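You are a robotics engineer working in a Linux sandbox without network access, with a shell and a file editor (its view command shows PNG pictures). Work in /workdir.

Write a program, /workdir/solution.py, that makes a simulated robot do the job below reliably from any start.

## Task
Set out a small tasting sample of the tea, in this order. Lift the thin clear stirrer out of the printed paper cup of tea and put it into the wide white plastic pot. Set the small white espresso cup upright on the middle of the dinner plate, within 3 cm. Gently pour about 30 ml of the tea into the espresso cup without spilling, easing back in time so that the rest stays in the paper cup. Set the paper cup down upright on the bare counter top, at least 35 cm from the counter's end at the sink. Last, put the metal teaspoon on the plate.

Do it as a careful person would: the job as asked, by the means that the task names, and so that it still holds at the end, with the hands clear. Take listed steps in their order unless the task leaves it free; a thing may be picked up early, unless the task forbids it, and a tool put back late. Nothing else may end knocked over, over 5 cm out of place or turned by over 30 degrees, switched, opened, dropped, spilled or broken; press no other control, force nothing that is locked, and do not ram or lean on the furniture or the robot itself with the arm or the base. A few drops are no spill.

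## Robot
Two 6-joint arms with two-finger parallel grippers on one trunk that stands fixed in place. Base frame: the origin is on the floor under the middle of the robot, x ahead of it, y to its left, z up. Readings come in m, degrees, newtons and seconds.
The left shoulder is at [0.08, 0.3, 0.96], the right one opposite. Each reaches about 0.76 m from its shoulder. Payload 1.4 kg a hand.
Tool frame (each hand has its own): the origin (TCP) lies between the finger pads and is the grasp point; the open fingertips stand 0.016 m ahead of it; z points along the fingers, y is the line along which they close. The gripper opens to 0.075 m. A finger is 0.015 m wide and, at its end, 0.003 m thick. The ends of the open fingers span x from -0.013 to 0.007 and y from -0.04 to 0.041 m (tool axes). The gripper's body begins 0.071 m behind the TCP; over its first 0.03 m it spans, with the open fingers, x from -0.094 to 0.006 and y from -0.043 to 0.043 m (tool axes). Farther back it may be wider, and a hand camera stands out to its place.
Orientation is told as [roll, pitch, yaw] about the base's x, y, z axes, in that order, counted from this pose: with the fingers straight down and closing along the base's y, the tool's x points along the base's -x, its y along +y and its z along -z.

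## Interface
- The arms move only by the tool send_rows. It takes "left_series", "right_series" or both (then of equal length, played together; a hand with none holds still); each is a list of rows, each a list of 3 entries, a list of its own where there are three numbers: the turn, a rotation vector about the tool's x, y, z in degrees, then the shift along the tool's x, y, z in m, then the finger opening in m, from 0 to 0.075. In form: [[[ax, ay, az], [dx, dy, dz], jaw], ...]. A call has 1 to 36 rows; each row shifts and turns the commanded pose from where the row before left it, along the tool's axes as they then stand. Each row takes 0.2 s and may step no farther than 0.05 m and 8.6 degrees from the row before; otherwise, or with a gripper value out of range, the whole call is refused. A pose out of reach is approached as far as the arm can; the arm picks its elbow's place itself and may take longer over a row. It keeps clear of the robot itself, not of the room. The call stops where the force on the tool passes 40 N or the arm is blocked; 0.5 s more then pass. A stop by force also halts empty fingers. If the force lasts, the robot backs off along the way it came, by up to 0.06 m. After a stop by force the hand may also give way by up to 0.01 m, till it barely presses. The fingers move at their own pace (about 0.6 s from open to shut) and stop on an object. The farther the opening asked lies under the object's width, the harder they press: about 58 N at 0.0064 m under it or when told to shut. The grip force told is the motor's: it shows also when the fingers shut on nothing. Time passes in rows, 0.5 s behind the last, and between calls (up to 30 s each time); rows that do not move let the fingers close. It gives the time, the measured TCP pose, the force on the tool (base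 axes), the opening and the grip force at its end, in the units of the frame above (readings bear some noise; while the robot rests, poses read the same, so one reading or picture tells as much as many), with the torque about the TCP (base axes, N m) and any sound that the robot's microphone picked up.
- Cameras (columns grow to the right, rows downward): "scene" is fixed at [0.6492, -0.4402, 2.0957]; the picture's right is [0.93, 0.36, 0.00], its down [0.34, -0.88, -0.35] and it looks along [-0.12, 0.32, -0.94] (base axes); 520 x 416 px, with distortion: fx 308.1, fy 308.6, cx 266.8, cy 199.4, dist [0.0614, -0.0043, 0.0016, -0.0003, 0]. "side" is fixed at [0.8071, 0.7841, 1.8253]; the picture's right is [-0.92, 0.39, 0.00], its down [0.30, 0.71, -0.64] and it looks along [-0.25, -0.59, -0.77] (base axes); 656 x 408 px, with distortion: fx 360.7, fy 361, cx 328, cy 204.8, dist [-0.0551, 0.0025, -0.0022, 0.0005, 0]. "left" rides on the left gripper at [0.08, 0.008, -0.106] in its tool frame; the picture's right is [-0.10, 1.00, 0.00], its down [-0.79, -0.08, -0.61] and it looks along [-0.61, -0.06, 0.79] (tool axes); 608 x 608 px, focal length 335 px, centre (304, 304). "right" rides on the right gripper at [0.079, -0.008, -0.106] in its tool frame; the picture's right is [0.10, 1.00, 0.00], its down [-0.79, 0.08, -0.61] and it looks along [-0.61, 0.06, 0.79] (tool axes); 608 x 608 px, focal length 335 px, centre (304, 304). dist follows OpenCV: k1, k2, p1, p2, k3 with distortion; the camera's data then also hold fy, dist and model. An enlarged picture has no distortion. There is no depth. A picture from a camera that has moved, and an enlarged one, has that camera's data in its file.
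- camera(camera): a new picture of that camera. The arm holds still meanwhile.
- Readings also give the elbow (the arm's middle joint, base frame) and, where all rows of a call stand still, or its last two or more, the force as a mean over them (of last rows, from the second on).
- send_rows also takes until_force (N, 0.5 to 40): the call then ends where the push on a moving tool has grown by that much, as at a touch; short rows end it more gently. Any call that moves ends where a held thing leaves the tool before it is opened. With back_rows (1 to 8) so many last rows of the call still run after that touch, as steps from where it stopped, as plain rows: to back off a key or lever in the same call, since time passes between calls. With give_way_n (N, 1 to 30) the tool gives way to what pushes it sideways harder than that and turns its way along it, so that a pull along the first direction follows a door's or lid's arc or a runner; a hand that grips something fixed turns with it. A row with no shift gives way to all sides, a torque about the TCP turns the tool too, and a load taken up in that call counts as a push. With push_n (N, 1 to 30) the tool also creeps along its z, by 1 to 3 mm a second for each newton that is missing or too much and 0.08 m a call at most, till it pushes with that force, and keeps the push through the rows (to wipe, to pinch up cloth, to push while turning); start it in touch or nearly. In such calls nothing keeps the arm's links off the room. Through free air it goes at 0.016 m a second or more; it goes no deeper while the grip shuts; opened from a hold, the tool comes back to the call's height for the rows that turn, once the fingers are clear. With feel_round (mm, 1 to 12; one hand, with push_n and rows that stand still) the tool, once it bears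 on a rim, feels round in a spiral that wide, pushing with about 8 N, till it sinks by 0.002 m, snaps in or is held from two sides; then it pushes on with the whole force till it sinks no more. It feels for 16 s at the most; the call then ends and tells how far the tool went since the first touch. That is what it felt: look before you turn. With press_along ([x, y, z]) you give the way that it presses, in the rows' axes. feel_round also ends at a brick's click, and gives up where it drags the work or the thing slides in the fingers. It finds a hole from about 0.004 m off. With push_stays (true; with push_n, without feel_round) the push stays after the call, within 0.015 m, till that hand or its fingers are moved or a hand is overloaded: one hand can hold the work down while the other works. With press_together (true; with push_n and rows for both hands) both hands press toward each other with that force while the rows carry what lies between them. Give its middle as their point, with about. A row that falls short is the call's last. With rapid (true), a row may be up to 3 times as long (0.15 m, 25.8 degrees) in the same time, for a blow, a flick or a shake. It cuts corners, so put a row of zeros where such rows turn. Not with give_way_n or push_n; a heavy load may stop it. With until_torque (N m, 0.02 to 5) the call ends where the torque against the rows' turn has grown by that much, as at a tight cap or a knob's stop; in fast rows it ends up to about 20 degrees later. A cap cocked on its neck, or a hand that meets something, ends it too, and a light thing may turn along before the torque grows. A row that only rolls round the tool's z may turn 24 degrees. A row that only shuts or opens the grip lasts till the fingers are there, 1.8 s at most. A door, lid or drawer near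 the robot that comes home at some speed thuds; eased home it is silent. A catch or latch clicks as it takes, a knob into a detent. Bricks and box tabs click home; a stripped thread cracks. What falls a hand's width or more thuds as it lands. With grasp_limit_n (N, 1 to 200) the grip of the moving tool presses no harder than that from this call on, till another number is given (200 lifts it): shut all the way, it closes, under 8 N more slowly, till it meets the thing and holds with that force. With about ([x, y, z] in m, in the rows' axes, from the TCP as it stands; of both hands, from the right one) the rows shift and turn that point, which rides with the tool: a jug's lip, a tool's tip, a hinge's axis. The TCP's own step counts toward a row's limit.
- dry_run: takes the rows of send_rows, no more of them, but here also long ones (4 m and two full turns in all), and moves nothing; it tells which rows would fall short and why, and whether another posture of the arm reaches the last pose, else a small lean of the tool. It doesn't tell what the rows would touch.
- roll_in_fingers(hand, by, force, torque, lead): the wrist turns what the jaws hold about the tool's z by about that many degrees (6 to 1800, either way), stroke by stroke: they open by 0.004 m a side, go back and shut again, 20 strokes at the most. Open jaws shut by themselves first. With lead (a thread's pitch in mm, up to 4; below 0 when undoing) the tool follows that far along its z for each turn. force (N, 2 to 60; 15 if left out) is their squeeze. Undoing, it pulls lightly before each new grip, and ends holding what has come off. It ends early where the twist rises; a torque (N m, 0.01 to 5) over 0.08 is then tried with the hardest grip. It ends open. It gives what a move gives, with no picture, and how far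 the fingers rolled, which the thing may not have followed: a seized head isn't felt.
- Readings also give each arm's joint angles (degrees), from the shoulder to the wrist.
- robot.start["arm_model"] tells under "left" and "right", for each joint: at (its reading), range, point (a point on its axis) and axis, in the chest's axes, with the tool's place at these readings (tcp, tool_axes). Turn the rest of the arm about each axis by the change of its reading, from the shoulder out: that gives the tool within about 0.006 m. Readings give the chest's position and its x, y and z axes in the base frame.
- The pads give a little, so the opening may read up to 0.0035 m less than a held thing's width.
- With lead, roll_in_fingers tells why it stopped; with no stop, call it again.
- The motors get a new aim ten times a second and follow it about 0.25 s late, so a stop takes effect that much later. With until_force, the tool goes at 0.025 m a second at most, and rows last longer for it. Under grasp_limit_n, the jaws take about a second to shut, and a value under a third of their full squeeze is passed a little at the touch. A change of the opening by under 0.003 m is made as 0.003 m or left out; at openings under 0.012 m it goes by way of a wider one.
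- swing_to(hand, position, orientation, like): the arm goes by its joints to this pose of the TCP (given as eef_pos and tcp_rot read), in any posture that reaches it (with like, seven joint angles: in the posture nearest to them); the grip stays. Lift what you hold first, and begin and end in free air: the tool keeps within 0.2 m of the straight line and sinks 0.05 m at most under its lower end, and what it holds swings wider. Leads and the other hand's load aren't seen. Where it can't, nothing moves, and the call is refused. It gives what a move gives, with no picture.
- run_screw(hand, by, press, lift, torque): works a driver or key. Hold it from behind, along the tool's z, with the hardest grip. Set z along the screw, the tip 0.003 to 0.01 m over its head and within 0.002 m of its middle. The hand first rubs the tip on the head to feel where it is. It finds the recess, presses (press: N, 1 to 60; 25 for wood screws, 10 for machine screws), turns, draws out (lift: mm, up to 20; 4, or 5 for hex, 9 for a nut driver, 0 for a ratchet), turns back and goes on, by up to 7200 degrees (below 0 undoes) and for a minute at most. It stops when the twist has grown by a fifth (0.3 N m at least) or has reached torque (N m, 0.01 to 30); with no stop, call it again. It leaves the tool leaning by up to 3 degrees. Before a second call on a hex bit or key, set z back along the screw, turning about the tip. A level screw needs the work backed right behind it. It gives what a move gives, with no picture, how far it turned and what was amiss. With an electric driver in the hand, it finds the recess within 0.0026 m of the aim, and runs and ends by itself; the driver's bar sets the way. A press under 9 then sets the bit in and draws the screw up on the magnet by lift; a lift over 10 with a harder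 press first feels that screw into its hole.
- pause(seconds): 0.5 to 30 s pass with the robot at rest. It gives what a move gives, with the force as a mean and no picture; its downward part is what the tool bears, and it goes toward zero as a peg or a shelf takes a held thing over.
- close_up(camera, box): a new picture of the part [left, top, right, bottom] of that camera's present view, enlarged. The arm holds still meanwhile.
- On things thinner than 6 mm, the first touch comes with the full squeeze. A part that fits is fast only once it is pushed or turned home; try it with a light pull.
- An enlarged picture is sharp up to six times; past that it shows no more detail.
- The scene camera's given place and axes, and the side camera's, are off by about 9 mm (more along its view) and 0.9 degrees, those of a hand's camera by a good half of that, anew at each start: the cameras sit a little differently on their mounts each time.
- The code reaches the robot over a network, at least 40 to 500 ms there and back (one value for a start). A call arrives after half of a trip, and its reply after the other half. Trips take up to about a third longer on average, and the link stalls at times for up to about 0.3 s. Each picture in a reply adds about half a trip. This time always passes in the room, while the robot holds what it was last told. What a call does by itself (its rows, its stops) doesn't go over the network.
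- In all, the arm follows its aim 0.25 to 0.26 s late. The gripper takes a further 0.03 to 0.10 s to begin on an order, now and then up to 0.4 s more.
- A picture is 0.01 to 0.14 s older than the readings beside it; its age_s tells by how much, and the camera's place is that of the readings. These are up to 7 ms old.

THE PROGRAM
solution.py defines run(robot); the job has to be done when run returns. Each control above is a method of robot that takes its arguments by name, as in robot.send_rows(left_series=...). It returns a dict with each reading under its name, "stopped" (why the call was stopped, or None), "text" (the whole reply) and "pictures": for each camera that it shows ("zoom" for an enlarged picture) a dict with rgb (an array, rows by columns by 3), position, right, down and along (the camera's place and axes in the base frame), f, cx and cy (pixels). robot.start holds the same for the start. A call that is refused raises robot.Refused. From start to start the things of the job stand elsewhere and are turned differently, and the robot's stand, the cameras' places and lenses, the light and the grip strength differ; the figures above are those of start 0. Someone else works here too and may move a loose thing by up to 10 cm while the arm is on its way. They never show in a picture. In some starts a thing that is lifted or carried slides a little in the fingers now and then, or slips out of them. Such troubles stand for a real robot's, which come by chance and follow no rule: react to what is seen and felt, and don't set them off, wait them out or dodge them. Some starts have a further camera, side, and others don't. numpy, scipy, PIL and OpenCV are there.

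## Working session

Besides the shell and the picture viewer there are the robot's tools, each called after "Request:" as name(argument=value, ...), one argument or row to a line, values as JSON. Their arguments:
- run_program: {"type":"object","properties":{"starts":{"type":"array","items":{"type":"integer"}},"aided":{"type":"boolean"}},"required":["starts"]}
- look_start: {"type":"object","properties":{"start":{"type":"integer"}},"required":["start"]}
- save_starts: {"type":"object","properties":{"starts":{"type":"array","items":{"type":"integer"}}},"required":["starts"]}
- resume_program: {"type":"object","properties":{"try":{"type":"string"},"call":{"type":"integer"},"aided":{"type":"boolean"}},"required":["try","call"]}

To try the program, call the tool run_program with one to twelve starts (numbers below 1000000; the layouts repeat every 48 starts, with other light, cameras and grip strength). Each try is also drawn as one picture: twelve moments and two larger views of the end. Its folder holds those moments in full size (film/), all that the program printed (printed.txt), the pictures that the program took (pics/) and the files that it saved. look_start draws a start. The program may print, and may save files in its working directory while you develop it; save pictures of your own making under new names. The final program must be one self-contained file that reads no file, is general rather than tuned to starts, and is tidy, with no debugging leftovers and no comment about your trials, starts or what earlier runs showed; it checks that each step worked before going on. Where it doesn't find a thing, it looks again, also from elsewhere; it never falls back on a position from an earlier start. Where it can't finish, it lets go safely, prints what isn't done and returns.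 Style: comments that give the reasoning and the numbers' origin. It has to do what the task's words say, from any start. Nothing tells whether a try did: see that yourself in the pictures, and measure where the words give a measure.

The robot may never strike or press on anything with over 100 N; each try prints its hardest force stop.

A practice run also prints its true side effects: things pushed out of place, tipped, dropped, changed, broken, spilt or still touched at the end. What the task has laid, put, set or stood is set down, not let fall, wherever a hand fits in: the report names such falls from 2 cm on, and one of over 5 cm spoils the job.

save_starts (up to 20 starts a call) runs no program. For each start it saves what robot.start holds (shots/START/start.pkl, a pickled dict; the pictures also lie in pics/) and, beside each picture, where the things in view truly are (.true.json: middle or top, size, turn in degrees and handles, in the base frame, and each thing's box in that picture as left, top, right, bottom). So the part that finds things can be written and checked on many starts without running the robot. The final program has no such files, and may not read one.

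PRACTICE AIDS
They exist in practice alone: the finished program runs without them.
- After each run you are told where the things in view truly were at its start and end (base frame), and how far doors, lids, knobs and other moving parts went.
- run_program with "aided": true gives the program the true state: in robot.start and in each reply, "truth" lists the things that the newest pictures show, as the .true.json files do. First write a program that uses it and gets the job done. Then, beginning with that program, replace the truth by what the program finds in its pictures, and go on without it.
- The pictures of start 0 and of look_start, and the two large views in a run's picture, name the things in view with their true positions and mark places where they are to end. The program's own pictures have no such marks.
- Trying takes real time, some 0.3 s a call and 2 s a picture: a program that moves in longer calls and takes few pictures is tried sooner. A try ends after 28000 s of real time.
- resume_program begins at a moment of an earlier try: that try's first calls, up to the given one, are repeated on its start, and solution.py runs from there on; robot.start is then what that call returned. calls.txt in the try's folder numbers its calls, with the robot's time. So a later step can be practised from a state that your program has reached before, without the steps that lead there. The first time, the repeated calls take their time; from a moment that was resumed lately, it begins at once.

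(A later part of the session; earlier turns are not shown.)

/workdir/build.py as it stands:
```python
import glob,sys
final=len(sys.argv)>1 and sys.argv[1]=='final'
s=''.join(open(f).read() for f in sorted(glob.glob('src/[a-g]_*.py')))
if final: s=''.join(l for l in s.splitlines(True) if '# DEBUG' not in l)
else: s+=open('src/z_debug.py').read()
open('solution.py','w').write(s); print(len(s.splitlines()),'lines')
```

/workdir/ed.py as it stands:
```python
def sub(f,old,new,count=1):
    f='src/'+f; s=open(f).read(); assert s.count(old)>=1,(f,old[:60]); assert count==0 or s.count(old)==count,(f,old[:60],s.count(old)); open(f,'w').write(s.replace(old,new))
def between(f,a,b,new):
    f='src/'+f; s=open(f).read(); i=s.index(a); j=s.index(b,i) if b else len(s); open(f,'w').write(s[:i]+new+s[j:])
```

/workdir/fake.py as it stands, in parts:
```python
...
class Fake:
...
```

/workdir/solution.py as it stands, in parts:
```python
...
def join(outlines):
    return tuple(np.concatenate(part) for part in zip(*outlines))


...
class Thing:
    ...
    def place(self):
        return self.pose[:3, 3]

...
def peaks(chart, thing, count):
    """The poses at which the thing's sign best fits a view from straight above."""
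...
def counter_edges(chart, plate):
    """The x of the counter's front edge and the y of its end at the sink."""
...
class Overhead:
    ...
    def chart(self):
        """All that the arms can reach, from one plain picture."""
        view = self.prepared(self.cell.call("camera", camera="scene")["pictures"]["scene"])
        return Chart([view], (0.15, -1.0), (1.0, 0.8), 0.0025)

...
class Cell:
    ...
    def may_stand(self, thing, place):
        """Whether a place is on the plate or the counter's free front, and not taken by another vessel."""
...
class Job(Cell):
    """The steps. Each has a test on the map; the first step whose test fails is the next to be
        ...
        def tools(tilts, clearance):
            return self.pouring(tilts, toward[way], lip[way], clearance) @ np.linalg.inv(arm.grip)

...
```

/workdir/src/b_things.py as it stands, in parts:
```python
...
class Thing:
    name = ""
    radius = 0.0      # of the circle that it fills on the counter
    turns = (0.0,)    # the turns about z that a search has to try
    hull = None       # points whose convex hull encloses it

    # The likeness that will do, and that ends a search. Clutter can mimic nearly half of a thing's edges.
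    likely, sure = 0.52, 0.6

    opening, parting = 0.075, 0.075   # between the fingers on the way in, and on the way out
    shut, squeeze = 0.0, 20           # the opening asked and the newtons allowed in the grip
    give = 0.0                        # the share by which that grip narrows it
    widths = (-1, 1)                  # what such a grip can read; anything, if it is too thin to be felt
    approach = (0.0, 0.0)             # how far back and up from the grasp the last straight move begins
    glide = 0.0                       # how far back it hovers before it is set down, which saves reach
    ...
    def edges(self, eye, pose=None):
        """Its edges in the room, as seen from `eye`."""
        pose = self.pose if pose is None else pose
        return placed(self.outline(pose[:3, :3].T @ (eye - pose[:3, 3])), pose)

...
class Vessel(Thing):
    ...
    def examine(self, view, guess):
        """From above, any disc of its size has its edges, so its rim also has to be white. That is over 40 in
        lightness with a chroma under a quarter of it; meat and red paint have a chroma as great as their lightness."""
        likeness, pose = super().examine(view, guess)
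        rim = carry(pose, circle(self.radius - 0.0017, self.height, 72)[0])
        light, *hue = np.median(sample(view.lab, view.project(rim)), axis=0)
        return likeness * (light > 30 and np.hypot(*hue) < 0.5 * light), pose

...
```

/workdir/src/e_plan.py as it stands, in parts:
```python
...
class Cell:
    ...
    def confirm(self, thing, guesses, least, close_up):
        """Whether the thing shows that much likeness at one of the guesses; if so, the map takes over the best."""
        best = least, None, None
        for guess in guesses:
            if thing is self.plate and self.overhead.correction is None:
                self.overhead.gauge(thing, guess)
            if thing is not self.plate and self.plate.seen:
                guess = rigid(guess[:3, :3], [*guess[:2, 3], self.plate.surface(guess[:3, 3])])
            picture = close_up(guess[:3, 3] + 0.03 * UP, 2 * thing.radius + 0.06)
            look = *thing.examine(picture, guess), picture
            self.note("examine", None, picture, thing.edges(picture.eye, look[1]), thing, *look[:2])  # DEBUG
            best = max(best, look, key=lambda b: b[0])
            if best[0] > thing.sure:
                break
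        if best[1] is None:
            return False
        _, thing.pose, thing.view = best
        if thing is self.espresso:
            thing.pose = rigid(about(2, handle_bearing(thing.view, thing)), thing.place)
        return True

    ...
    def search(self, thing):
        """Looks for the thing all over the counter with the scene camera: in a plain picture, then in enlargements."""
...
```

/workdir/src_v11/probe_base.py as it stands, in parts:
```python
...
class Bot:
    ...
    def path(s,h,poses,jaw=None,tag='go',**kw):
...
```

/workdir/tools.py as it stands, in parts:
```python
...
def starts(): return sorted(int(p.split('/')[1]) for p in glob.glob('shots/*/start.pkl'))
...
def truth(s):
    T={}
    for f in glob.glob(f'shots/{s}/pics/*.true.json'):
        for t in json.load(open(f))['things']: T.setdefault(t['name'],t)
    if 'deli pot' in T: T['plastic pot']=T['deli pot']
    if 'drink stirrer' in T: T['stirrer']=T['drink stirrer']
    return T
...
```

```bash
cd /workdir && cat > w3.py <<'E'
import sys, numpy as np, tools, fake
import solution as S
from solution import *
print=S._print
from multiprocessing import Pool
def one(s):
    T=tools.truth(s); rb=fake.Fake(s); job=S.Job(rb); chart=job.overhead.chart(); line=[]; flag=False
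    def pos(n): t=T[n]; return np.array(t.get('centre',t.get('top')))
    off=np.zeros(2)
    for t in (job.plate,job.pot,job.cup,job.espresso):
        if t.name not in T: line.append(t.name+' not in truth'); flag=True; continue
        P=[(sc,p) for sc,p in peaks(chart,t,15) if job.may_stand(t,p[:3,3])]
        d=[np.linalg.norm(p[:2,3]-off-pos(t.name)[:2]) for _,p in P]; k=int(np.argmin(d))
        if d[k]>(.05 if t is job.plate else .025): line.append('%s MISSING'%t.name); flag=True; continue
        t.pose,t.seen=P[k][1],True
        if t is job.plate:
            off=t.place[:2]-pos(t.name)[:2]; job.front,job.end=counter_edges(chart,t)
            e=pos('paper cup')[1]-.202
            de=(job.end-off[1]-e)*1000; df=(job.front-off[0]-.31)*1000; line.append('off %s edge %.0f %.0f'%((off*1000).round(),df,de)); flag|=abs(de)>20 or abs(df)>20
        j=0 if k else 1
        what=min(T,key=lambda n:np.linalg.norm(pos(n)[:2]-P[j][1][:2,3]+off))
        line.append('%s #%d %.2f/%.2f'%(t.name.split()[0],k,P[k][0],P[j][0])+(' (%s %s)'%(what,P[j][1][:2,3].round(2)) if k else '')); flag|=k>0
    return s,flag,line
if __name__=='__main__':
    ss=[int(a) for a in sys.argv[1:]] or [s for s in tools.starts() if s>1000]
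    with Pool(2) as P:
        for s,flag,line in P.imap(one,ss):
            if flag: print(s,s%48,' | '.join(line),flush=True)
    print(len(ss),'starts')
E
time python w3.py
```

```text
150631 7 off [-9.  2.] edge 24 -10 | dinner #2 0.48/0.92 (dinner plate [ 0.66 -0.17]) | plastic #1 0.48/0.91 (deli pot [ 0.65 -0.57]) | paper #2 0.48/0.82 (drink stirrer [ 0.56 -0.41]) | espresso cup MISSING
160816 16 off [ -5. -14.] edge -15 31 | dinner #3 0.45/0.90 (dinner plate [ 0.69 -0.3 ]) | plastic #0 0.85/0.48 | paper cup MISSING | espresso #1 0.73/0.83 (paper cup [ 0.52 -0.6 ])
173248 16 off [ 16. -12.] edge -11 -38 | dinner #2 0.50/0.85 (dinner plate [ 0.72 -0.36]) | plastic #4 0.43/0.87 (deli pot [ 0.67 -0.74]) | paper cup MISSING | espresso cup MISSING
190122 42 off [-12.   6.] edge -3 4 | dinner #0 0.92/0.53 | plastic #0 0.91/0.53 | paper #1 0.57/0.63 (espresso cup [ 0.36 -0.25]) | espresso #0 0.77/0.54
198702 30 off [ -1. -13.] edge 21 38 | dinner #7 0.28/0.87 (dinner plate [ 0.59 -0.14]) | plastic pot MISSING | paper cup MISSING | espresso cup MISSING
258176 32 off [-10.   8.] edge -2 -5 | dinner #0 0.91/0.57 | plastic #4 0.45/0.89 (deli pot [ 0.74 -0.22]) | paper #0 0.86/0.75 | espresso #0 0.88/0.53
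325127 23 off [-0. 16.] edge -22 -39 | dinner #2 0.51/0.87 (dinner plate [ 0.73 -0.16]) | plastic #4 0.42/0.84 (deli pot [ 0.66 -0.49]) | paper cup MISSING | espresso #0 0.77/0.64
483452 44 off [  4. -12.] edge -32 -8 | dinner #1 0.52/0.86 (dinner plate [ 0.63 -0.25]) | plastic pot MISSING | paper cup MISSING | espresso cup MISSING
554710 22 off [13.  1.] edge -0 -1 | dinner #0 0.83/0.48 | plastic #0 0.86/0.53 | paper #1 0.78/0.82 (espresso cup [ 0.4  -0.24]) | espresso #0 0.86/0.59
632084 20 off [11.  2.] edge 21 -19 | dinner #3 0.42/0.77 (dinner plate [ 0.74 -0.18]) | plastic #8 0.38/0.82 (deli pot [ 0.76 -0.44]) | paper #7 0.43/0.74 (espresso cup [ 0.46 -0.12]) | espresso cup MISSING
661913 41 off [ -3. -10.] edge -10 32 | dinner #3 0.43/0.86 (dinner plate [ 0.76 -0.24]) | plastic pot MISSING | paper cup MISSING | espresso cup MISSING
711097 25 off [ 1. 11.] edge 19 -23 | dinner #5 0.39/0.85 (dinner plate [ 0.76 -0.16]) | plastic pot MISSING | paper cup MISSING | espresso #1 0.81/0.83 (deli pot [ 0.7  -0.48])
961168 16 off [  2. -13.] edge 21 18 | dinner #5 0.41/0.83 (dinner plate [ 0.74 -0.31]) | plastic pot MISSING | paper cup MISSING | espresso #0 0.82/0.70
19 starts
real	0m6.955s
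user	0m11.298s
sys	0m0.641s
```

Request:
save_starts(
  starts=[195119,677814,545140,161981,967017,692921,229815,334083,761259,757911,711316,164867,705136,713984,515949,151998,331821,148845,683705,239643],
)

```text
shots/195119: start.pkl, pics/000_scene.true.json, pics/000_right.true.json, pics/000_left.true.json, pics/000_side.true.json
shots/677814: start.pkl, pics/000_scene.true.json, pics/000_right.true.json, pics/000_left.true.json, pics/000_side.true.json
shots/545140: start.pkl, pics/000_scene.true.json, pics/000_right.true.json, pics/000_left.true.json, pics/000_side.true.json
shots/161981: start.pkl, pics/000_scene.true.json, pics/000_right.true.json, pics/000_left.true.json, pics/000_side.true.json
shots/967017: start.pkl, pics/000_scene.true.json, pics/000_right.true.json, pics/000_left.true.json, pics/000_side.true.json
shots/692921: start.pkl, pics/000_scene.true.json, pics/000_right.true.json, pics/000_left.true.json, pics/000_side.true.json
shots/229815: start.pkl, pics/000_scene.true.json, pics/000_right.true.json, pics/000_left.true.json, pics/000_side.true.json
shots/334083: start.pkl, pics/000_scene.true.json, pics/000_right.true.json, pics/000_left.true.json, pics/000_side.true.json
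shots/761259: start.pkl, pics/000_scene.true.json, pics/000_right.true.json, pics/000_left.true.json, pics/000_side.true.json
shots/757911: start.pkl, pics/000_scene.true.json, pics/000_right.true.json, pics/000_left.true.json, pics/000_side.true.json
shots/711316: start.pkl, pics/000_scene.true.json, pics/000_right.true.json, pics/000_left.true.json, pics/000_side.true.json
shots/164867: start.pkl, pics/000_scene.true.json, pics/000_right.true.json, pics/000_left.true.json, pics/000_side.true.json
shots/705136: start.pkl, pics/000_scene.true.json, pics/000_right.true.json, pics/000_left.true.json, pics/000_side.true.json
shots/713984: start.pkl, pics/000_scene.true.json, pics/000_right.true.json, pics/000_left.true.json, pics/000_side.true.json
shots/515949: start.pkl, pics/000_scene.true.json, pics/000_right.true.json, pics/000_left.true.json, pics/000_side.true.json
shots/151998: start.pkl, pics/000_scene.true.json, pics/000_right.true.json, pics/000_left.true.json, pics/000_side.true.json
shots/331821: start.pkl, pics/000_scene.true.json, pics/000_right.true.json, pics/000_left.true.json, pics/000_side.true.json
shots/148845: start.pkl, pics/000_scene.true.json, pics/000_right.true.json, pics/000_left.true.json, pics/000_side.true.json
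shots/683705: start.pkl, pics/000_scene.true.json, pics/000_right.true.json, pics/000_left.true.json, pics/000_side.true.json
shots/239643: start.pkl, pics/000_scene.true.json, pics/000_right.true.json, pics/000_left.true.json, pics/000_side.true.json
```

Request:
save_starts(
  starts=[403677,539499,251262,666950,223514,698646,423466,687472,955770,815131,289505,208061,709851,698951,769949,296997,490487,202163,674351,846702],
)

```text
shots/403677: start.pkl, pics/000_scene.true.json, pics/000_right.true.json, pics/000_left.true.json, pics/000_side.true.json
shots/539499: start.pkl, pics/000_scene.true.json, pics/000_right.true.json, pics/000_left.true.json, pics/000_side.true.json
shots/251262: start.pkl, pics/000_scene.true.json, pics/000_right.true.json, pics/000_left.true.json, pics/000_side.true.json
shots/666950: start.pkl, pics/000_scene.true.json, pics/000_right.true.json, pics/000_left.true.json, pics/000_side.true.json
shots/223514: start.pkl, pics/000_scene.true.json, pics/000_right.true.json, pics/000_left.true.json, pics/000_side.true.json
shots/698646: start.pkl, pics/000_scene.true.json, pics/000_right.true.json, pics/000_left.true.json, pics/000_side.true.json
start 423466: the simulator could not run this start; take another
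shots/687472: start.pkl, pics/000_scene.true.json, pics/000_right.true.json, pics/000_left.true.json, pics/000_side.true.json
shots/955770: start.pkl, pics/000_scene.true.json, pics/000_right.true.json, pics/000_left.true.json, pics/000_side.true.json
shots/815131: start.pkl, pics/000_scene.true.json, pics/000_right.true.json, pics/000_left.true.json, pics/000_side.true.json
shots/289505: start.pkl, pics/000_scene.true.json, pics/000_right.true.json, pics/000_left.true.json, pics/000_side.true.json
shots/208061: start.pkl, pics/000_scene.true.json, pics/000_right.true.json, pics/000_left.true.json, pics/000_side.true.json
shots/709851: start.pkl, pics/000_scene.true.json, pics/000_right.true.json, pics/000_left.true.json, pics/000_side.true.json
shots/698951: start.pkl, pics/000_scene.true.json, pics/000_right.true.json, pics/000_left.true.json, pics/000_side.true.json
shots/769949: start.pkl, pics/000_scene.true.json, pics/000_right.true.json, pics/000_left.true.json, pics/000_side.true.json
shots/296997: start.pkl, pics/000_scene.true.json, pics/000_right.true.json, pics/000_left.true.json, pics/000_side.true.json
shots/490487: start.pkl, pics/000_scene.true.json, pics/000_right.true.json, pics/000_left.true.json, pics/000_side.true.json
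shots/202163: start.pkl, pics/000_scene.true.json, pics/000_right.true.json, pics/000_left.true.json, pics/000_side.true.json
shots/674351: start.pkl, pics/000_scene.true.json, pics/000_right.true.json, pics/000_left.true.json, pics/000_side.true.json
shots/846702: start.pkl, pics/000_scene.true.json, pics/000_right.true.json, pics/000_left.true.json, pics/000_side.true.json
```

```bash
cd /workdir && sed -i 's/k=int(np.argmin(d))/k=int(np.argmax(np.array(d)<(.06 if t is job.plate else .025)))/; s/(.05 if t is job.plate/(.06 if t is job.plate/' w3.py && python w3.py $(ls shots)
```

```text
1 1 off [-21.   2.] edge 3 3 | dinner #0 0.89/0.49 | plastic #0 0.84/0.52 | paper #1 0.78/0.78 (espresso cup [ 0.43 -0.29]) | espresso #0 0.83/0.56
11 11 off [ 29. -16.] edge 1 -6 | dinner #0 0.85/0.54 | plastic #0 0.83/0.53 | paper #1 0.81/0.83 (espresso cup [ 0.37 -0.27]) | espresso #0 0.84/0.58
12 12 off [ 12. -10.] edge -5 -2 | dinner #0 0.80/0.51 | plastic #0 0.83/0.50 | paper #1 0.70/0.72 (espresso cup [ 0.43 -0.22]) | espresso #0 0.72/0.69
14 14 off [23.  4.] edge -6 -1 | dinner #0 0.85/0.52 | plastic #0 0.90/0.49 | paper #1 0.78/0.85 (espresso cup [ 0.47 -0.22]) | espresso #0 0.84/0.61
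16 16 off [30. 13.] edge -3 2 | dinner #0 0.80/0.50 | plastic #0 0.85/0.45 | paper #1 0.68/0.75 (espresso cup [ 0.4  -0.45]) | espresso #0 0.79/0.57
161981 29 off [ 15. -16.] edge -5 -4 | dinner #0 0.89/0.53 | plastic #0 0.89/0.47 | paper #1 0.69/0.84 (espresso cup [ 0.48 -0.26]) | espresso #0 0.84/0.61
17 17 off [19. -1.] edge -2 -1 | dinner #0 0.85/0.50 | plastic #0 0.84/0.49 | paper #1 0.70/0.79 (espresso cup [ 0.47 -0.28]) | espresso #0 0.85/0.64
173248 16 off [ 13. -41.] edge -8 -9 | dinner #0 0.85/0.56 | plastic #0 0.87/0.49 | paper #2 0.73/0.78 (espresso cup [ 0.39 -0.5 ]) | espresso #1 0.82/0.83 (dinner plate [ 0.82 -0.14])
19 19 off [ -7. -12.] edge 47 4 | dinner #0 0.90/0.43 | plastic #0 0.88/0.44 | paper #0 0.85/0.72 | espresso #0 0.83/0.46
190122 42 off [-12.   6.] edge -3 4 | dinner #0 0.92/0.53 | plastic #0 0.91/0.53 | paper #1 0.57/0.63 (espresso cup [ 0.36 -0.25]) | espresso #0 0.77/0.54
20 20 off [-16. -10.] edge -4 0 | dinner #0 0.87/0.52 | plastic #0 0.82/0.57 | paper #1 0.58/0.70 (espresso cup [ 0.42 -0.11]) | espresso #0 0.83/0.58
202163 35 off [ 13. -14.] edge -1 -3 | dinner #0 0.88/0.51 | plastic #0 0.87/0.47 | paper #1 0.67/0.68 (espresso cup [ 0.44 -0.27]) | espresso #0 0.78/0.52
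23 23 off [-27. -22.] edge -8 -3 | dinner #0 0.88/0.55 | plastic #0 0.89/0.59 | paper #1 0.60/0.72 (espresso cup [ 0.38 -0.21]) | espresso #0 0.82/0.65
26 26 off [-1. -8.] edge 1 0 | dinner #0 0.86/0.52 | plastic #0 0.87/0.52 | paper #1 0.69/0.71 (espresso cup [ 0.49 -0.32]) | espresso #0 0.80/0.70
28 28 off [-10.  -4.] edge 50 -16 | dinner #0 0.93/0.50 | plastic #0 0.91/0.51 | paper #0 0.87/0.72 | espresso #0 0.86/0.55
289505 17 off [14. -2.] edge -2 -0 | dinner #0 0.79/0.49 | plastic #0 0.84/0.46 | paper #1 0.73/0.76 (espresso cup [ 0.47 -0.28]) | espresso #0 0.82/0.51
325127 23 off [-12. -13.] edge -10 -9 | dinner #0 0.87/0.59 | plastic #0 0.84/0.48 | paper #1 0.72/0.75 (espresso cup [ 0.38 -0.19]) | espresso #0 0.77/0.56
33 33 off [-5. 38.] edge 2 12 | dinner #0 0.91/0.55 | plastic #0 0.91/0.51 | paper #1 0.74/0.75 (espresso cup [ 0.35 -0.18]) | espresso #0 0.77/0.60
331821 45 off [  7. -30.] edge -7 -2 | dinner #0 0.88/0.54 | plastic #0 0.88/0.52 | paper #1 0.74/0.83 (espresso cup [ 0.46 -0.36]) | espresso #0 0.87/0.68
34 34 off [-13.  22.] edge 8 10 | dinner #0 0.83/0.44 | plastic #0 0.85/0.50 | paper #1 0.76/0.85 (espresso cup [ 0.45 -0.34]) | espresso #0 0.84/0.57
35 35 off [ 0. 10.] edge -0 0 | dinner #0 0.87/0.50 | plastic #0 0.88/0.48 | paper #1 0.75/0.81 (espresso cup [ 0.41 -0.24]) | espresso #0 0.86/0.54
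4 4 off [8. 9.] edge 94 -4 | dinner #0 0.86/0.49 | plastic #0 0.89/0.51 | paper #0 0.82/0.70 | espresso #0 0.79/0.57
40 40 off [15. -8.] edge 3 5 | dinner #0 0.83/0.46 | plastic #0 0.86/0.49 | paper #2 0.66/0.79 (espresso cup [ 0.43 -0.22]) | espresso #0 0.86/0.57
41 41 off [-19.  -7.] edge 7 12 | dinner #0 0.87/0.49 | plastic #0 0.88/0.50 | paper #1 0.72/0.74 (espresso cup [ 0.47 -0.32]) | espresso #0 0.87/0.58
42 42 off [13. -9.] edge -1 -1 | dinner #0 0.88/0.52 | plastic #0 0.85/0.50 | paper #1 0.81/0.82 (espresso cup [ 0.37 -0.26]) | espresso #0 0.83/0.55
47 47 off [ 31. -27.] edge -4 -3 | dinner #0 0.86/0.52 | plastic #0 0.84/0.53 | paper #1 0.75/0.81 (espresso cup [ 0.38 -0.31]) | espresso #0 0.84/0.59
48 0 off [ 5. -4.] edge -2 2 | dinner #0 0.87/0.56 | plastic #0 0.89/0.49 | paper #1 0.76/0.77 (espresso cup [ 0.45 -0.27]) | espresso #0 0.87/0.81
483452 44 off [-25. -20.] edge -2 -0 | dinner #0 0.86/0.52 | plastic #0 0.90/0.58 | paper #1 0.81/0.85 (espresso cup [ 0.43 -0.28]) | espresso #0 0.84/0.79
490487 23 off [10. -7.] edge -0 -0 | dinner #0 0.84/0.50 | plastic #0 0.86/0.43 | paper #1 0.74/0.76 (espresso cup [ 0.4  -0.18]) | espresso #0 0.77/0.55
52 4 off [-6. 13.] edge 94 7 | dinner #0 0.91/0.51 | plastic #0 0.90/0.50 | paper #0 0.87/0.66 | espresso #0 0.86/0.54
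53 5 off [-11.  16.] edge -4 2 | dinner #0 0.89/0.55 | plastic #0 0.88/0.50 | paper #2 0.71/0.79 (espresso cup [ 0.4  -0.24]) | espresso #0 0.86/0.85
54 6 off [-18.  -9.] edge -2 2 | dinner #0 0.91/0.51 | plastic #0 0.88/0.48 | paper #1 0.74/0.75 (espresso cup [ 0.5  -0.25]) | espresso #0 0.89/0.68
545140 4 off [  1. -16.] edge 96 -1 | dinner #0 0.89/0.54 | plastic #0 0.89/0.48 | paper #0 0.85/0.71 | espresso #0 0.88/0.57
554710 22 off [13.  1.] edge -0 -1 | dinner #0 0.83/0.48 | plastic #0 0.86/0.53 | paper #1 0.78/0.82 (espresso cup [ 0.4  -0.24]) | espresso #0 0.86/0.59
57 9 off [ 24. -21.] edge 1 -7 | dinner #0 0.85/0.49 | plastic #0 0.87/0.55 | paper #1 0.76/0.77 (espresso cup [ 0.43 -0.22]) | espresso #0 0.86/0.63
632084 20 off [ 36. -16.] edge -3 -2 | dinner #0 0.77/0.49 | plastic #0 0.82/0.46 | paper #1 0.73/0.74 (espresso cup [ 0.46 -0.12]) | espresso #0 0.81/0.51
661913 41 off [-15.  17.] edge 2 5 | dinner #0 0.86/0.50 | plastic #0 0.93/0.52 | paper #1 0.70/0.70 (espresso cup [ 0.47 -0.31]) | espresso #1 0.77/0.78 (mince portion [0.8  0.05])
677814 6 off [-1. -3.] edge 4 1 | dinner #0 0.86/0.48 | plastic #0 0.87/0.53 | paper #1 0.77/0.85 (espresso cup [ 0.5  -0.25]) | espresso #0 0.86/0.59
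683705 41 off [  7. -16.] edge 3 1 | dinner #0 0.89/0.53 | plastic #0 0.91/0.48 | paper #1 0.62/0.68 (espresso cup [ 0.5  -0.34]) | espresso #0 0.81/0.71
687472 16 off [-6.  1.] edge 4 9 | dinner #0 0.70/0.48 | plastic #0 0.81/0.50 | paper #1 0.64/0.76 (espresso cup [ 0.38 -0.46]) | espresso #0 0.70/0.64multiprocessing.pool.RemoteTraceback: 
"""
Traceback (most recent call last):
  File "/workdir/w3.py", line 21, in one
    what=min(T,key=lambda n:np.linalg.norm(pos(n)[:2]-P[j][1][:2,3]+off))
  File "/workdir/w3.py", line 21, in <lambda>
    what=min(T,key=lambda n:np.linalg.norm(pos(n)[:2]-P[j][1][:2,3]+off))
                                                      ~^^^
IndexError: list index out of range
"""

The above exception was the direct cause of the following exception:

Traceback (most recent call last):
  File "/workdir/w3.py", line 27, in <module>
    for s,flag,line in P.imap(one,ss):
                       ~~~~~~^^^^^^^^
IndexError: list index out of range
```

```bash
cd /workdir && python - <<'E'
from ed import sub
sub('e_plan.py','''            best = max(best, look, key=lambda b: b[0])
            if best[0] > thing.sure:
                break
''','''            best = max(best, look, key=lambda b: b[0])
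''')
sub('e_plan.py','''        """Whether the thing shows that much likeness at one of the guesses; if so, the map takes over the best."""
''','''        """Whether the thing shows that much likeness at one of the guesses; if so, the map takes over the best.
        All are compared, for from above the two cups are much alike."""
''')
sub('b_things.py','''    # The likeness that will do, and that ends a search. Clutter can mimic nearly half of a thing's edges.''',
'''    # The likeness that will do, and that spares a search. Clutter can mimic nearly half of a thing's edges.''')
E
python build.py; sed -i 's/job.front-off\[0\]-.31/job.front-off[0]-pos("paper cup")[0]+.24/; s/j=0 if k else 1/j=0 if k else min(1,len(P)-1)/; s/flag|=k>0/flag|=k>(t is job.cup)/' w3.py; python w3.py $(ls shots)
```

```text
2134 lines
173248 16 off [ 13. -41.] edge -8 -9 | dinner #0 0.85/0.56 | plastic #0 0.87/0.49 | paper #2 0.73/0.78 (espresso cup [ 0.39 -0.5 ]) | espresso #1 0.82/0.83 (dinner plate [ 0.82 -0.14])
40 40 off [15. -8.] edge 3 5 | dinner #0 0.83/0.46 | plastic #0 0.86/0.49 | paper #2 0.66/0.79 (espresso cup [ 0.43 -0.22]) | espresso #0 0.86/0.57
53 5 off [-11.  16.] edge -4 2 | dinner #0 0.89/0.55 | plastic #0 0.88/0.50 | paper #2 0.71/0.79 (espresso cup [ 0.4  -0.24]) | espresso #0 0.86/0.85
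661913 41 off [-15.  17.] edge 2 5 | dinner #0 0.86/0.50 | plastic #0 0.93/0.52 | paper #1 0.70/0.70 (espresso cup [ 0.47 -0.31]) | espresso #1 0.77/0.78 (mince portion [0.8  0.05])
118 starts
```

```bash
cd /workdir && cat > w4.py <<'E'
import glob, cv2, numpy as np, re
np.set_printoptions(suppress=True,linewidth=200,precision=2)
R=[]
for f in glob.glob('runs/0[2-5]*/dbg_*_examine_[pe]*.jpg'):
    im=cv2.imread(f)
    if im.shape[0]!=im.shape[1]: continue     # hand cameras are square
    g=(im[...,1].astype(int)-np.maximum(im[...,0],im[...,2])>60)
    if g.sum()<50: continue
    ys,xs=np.nonzero(g); hull=np.zeros(im.shape[:2],np.uint8); cv2.fillConvexPoly(hull,cv2.convexHull(np.c_[xs,ys].astype(np.int32)),1)
    ring=(cv2.erode(hull,np.ones((9,9)))>0)&(cv2.erode(hull,np.ones((19,19)))==0)&~(cv2.dilate(g.astype(np.uint8),np.ones((5,5)))>0)
    lab=cv2.cvtColor(im.astype(np.float32)/255,cv2.COLOR_BGR2Lab)
    L,a,b=np.median(lab[ring],0); R.append((L,np.hypot(a,b)/L,f))
A=np.array([r[:2] for r in R]); print(len(R),np.percentile(A[:,0],[0,1,5,50,100]),np.percentile(A[:,1],[50,95,99,100]))
for r in sorted(R)[:5]+sorted(R,key=lambda r:-r[1])[:5]: print(r)
E
python w4.py
```

```text
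377 [19.06 20.88 32.19 61.21 85.17] [0.09 0.29 0.6  0.73]
(np.float32(19.055176), np.float32(0.5950017), 'runs/044_start247/dbg_045_examine_espresso.jpg')
(np.float32(19.781494), np.float32(0.72635436), 'runs/042_start240/dbg_036_examine_espresso.jpg')
(np.float32(20.544434), np.float32(0.58669114), 'runs/042_start244/dbg_063_examine_espresso.jpg')
(np.float32(20.758057), np.float32(0.7135803), 'runs/043_start247/dbg_080_examine_espresso.jpg')
(np.float32(20.922852), np.float32(0.5960591), 'runs/042_start240/dbg_035_examine_espresso.jpg')
(np.float32(19.781494), np.float32(0.72635436), 'runs/042_start240/dbg_036_examine_espresso.jpg')
(np.float32(20.758057), np.float32(0.7135803), 'runs/043_start247/dbg_080_examine_espresso.jpg')
(np.float32(23.724365), np.float32(0.69633025), 'runs/042_start244/dbg_064_examine_espresso.jpg')
(np.float32(20.922852), np.float32(0.5960591), 'runs/042_start240/dbg_035_examine_espresso.jpg')
(np.float32(19.055176), np.float32(0.5950017), 'runs/044_start247/dbg_045_examine_espresso.jpg')
```

```bash
cd /workdir && cat >> w4.py <<'E'
print('---')
import os
def share(f):
    d,n=os.path.dirname(f),int(os.path.basename(f).split('_')[1]); m=re.search(r'^\s*%d examine \D+ ([\d.]+) '%n,open(d+'/trace.txt').read(),re.M); return float(m[1]) if m else 0
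G=[r for r in R if share(r[2])>.55]; A=np.array([r[:2] for r in G]); print(len(G),np.percentile(A[:,0],[0,1,5,50,100]),np.percentile(A[:,1],[50,95,99,100]))
for r in sorted(G)[:5]+sorted(G,key=lambda r:-r[1])[:3]: print(r,share(r[2]))
E
python w4.py | sed -n '/---/,$p'
```

```text
---
281 [47.17 49.26 52.77 62.75 79.43] [0.07 0.17 0.29 0.3 ]
(np.float32(47.174072), np.float32(0.0066656754), 'runs/052_start445/dbg_084_examine_paper.jpg') 0.91
(np.float32(48.24829), np.float32(0.058295816), 'runs/049_start295/dbg_108_examine_espresso.jpg') 0.82
(np.float32(49.23706), np.float32(0.14065996), 'runs/022_start6/dbg_131_examine_espresso.jpg') 0.81
(np.float32(49.26758), np.float32(0.17193656), 'runs/027_start31/dbg_126_examine_espresso.jpg') 0.63
(np.float32(49.32251), np.float32(0.08212322), 'runs/022_start26/dbg_112_examine_espresso.jpg') 0.78
(np.float32(63.165283), np.float32(0.3013546), 'runs/021_start5/dbg_113_examine_espresso.jpg') 0.93
(np.float32(60.968018), np.float32(0.29902607), 'runs/021_start5/dbg_163_examine_espresso.jpg') 0.9
(np.float32(61.645508), np.float32(0.29744232), 'runs/021_start5/dbg_138_examine_espresso.jpg') 0.89
```

```bash
cd /workdir && python - <<'E'
from ed import sub
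sub('b_things.py','''        """From above, any disc of its size has its edges, so its rim also has to be white. That is over 40 in
        lightness with a chroma under a quarter of it; meat and red paint have a chroma as great as their lightness."""''',
'''        """From above, any disc of its size has its edges, so its rim also has to be white. White has a lightness
        over 40 and a chroma under a third of that, while meat and red paint have as much chroma as lightness."""''')
E
python build.py && python dry.py 0 4 29 | grep -E "^[0-9]+ " ; python build.py final && awk 'length>120{print FILENAME": "FNR": "length}' solution.py; cp solution.py final_055.py
```

```text
2134 lines
0 ok | sim 202 s, 73 calls, cpu 6 s
4 ok | sim 252 s, 88 calls, cpu 5 s
29 ok | sim 207 s, 75 calls, cpu 6 s
2041 lines
```

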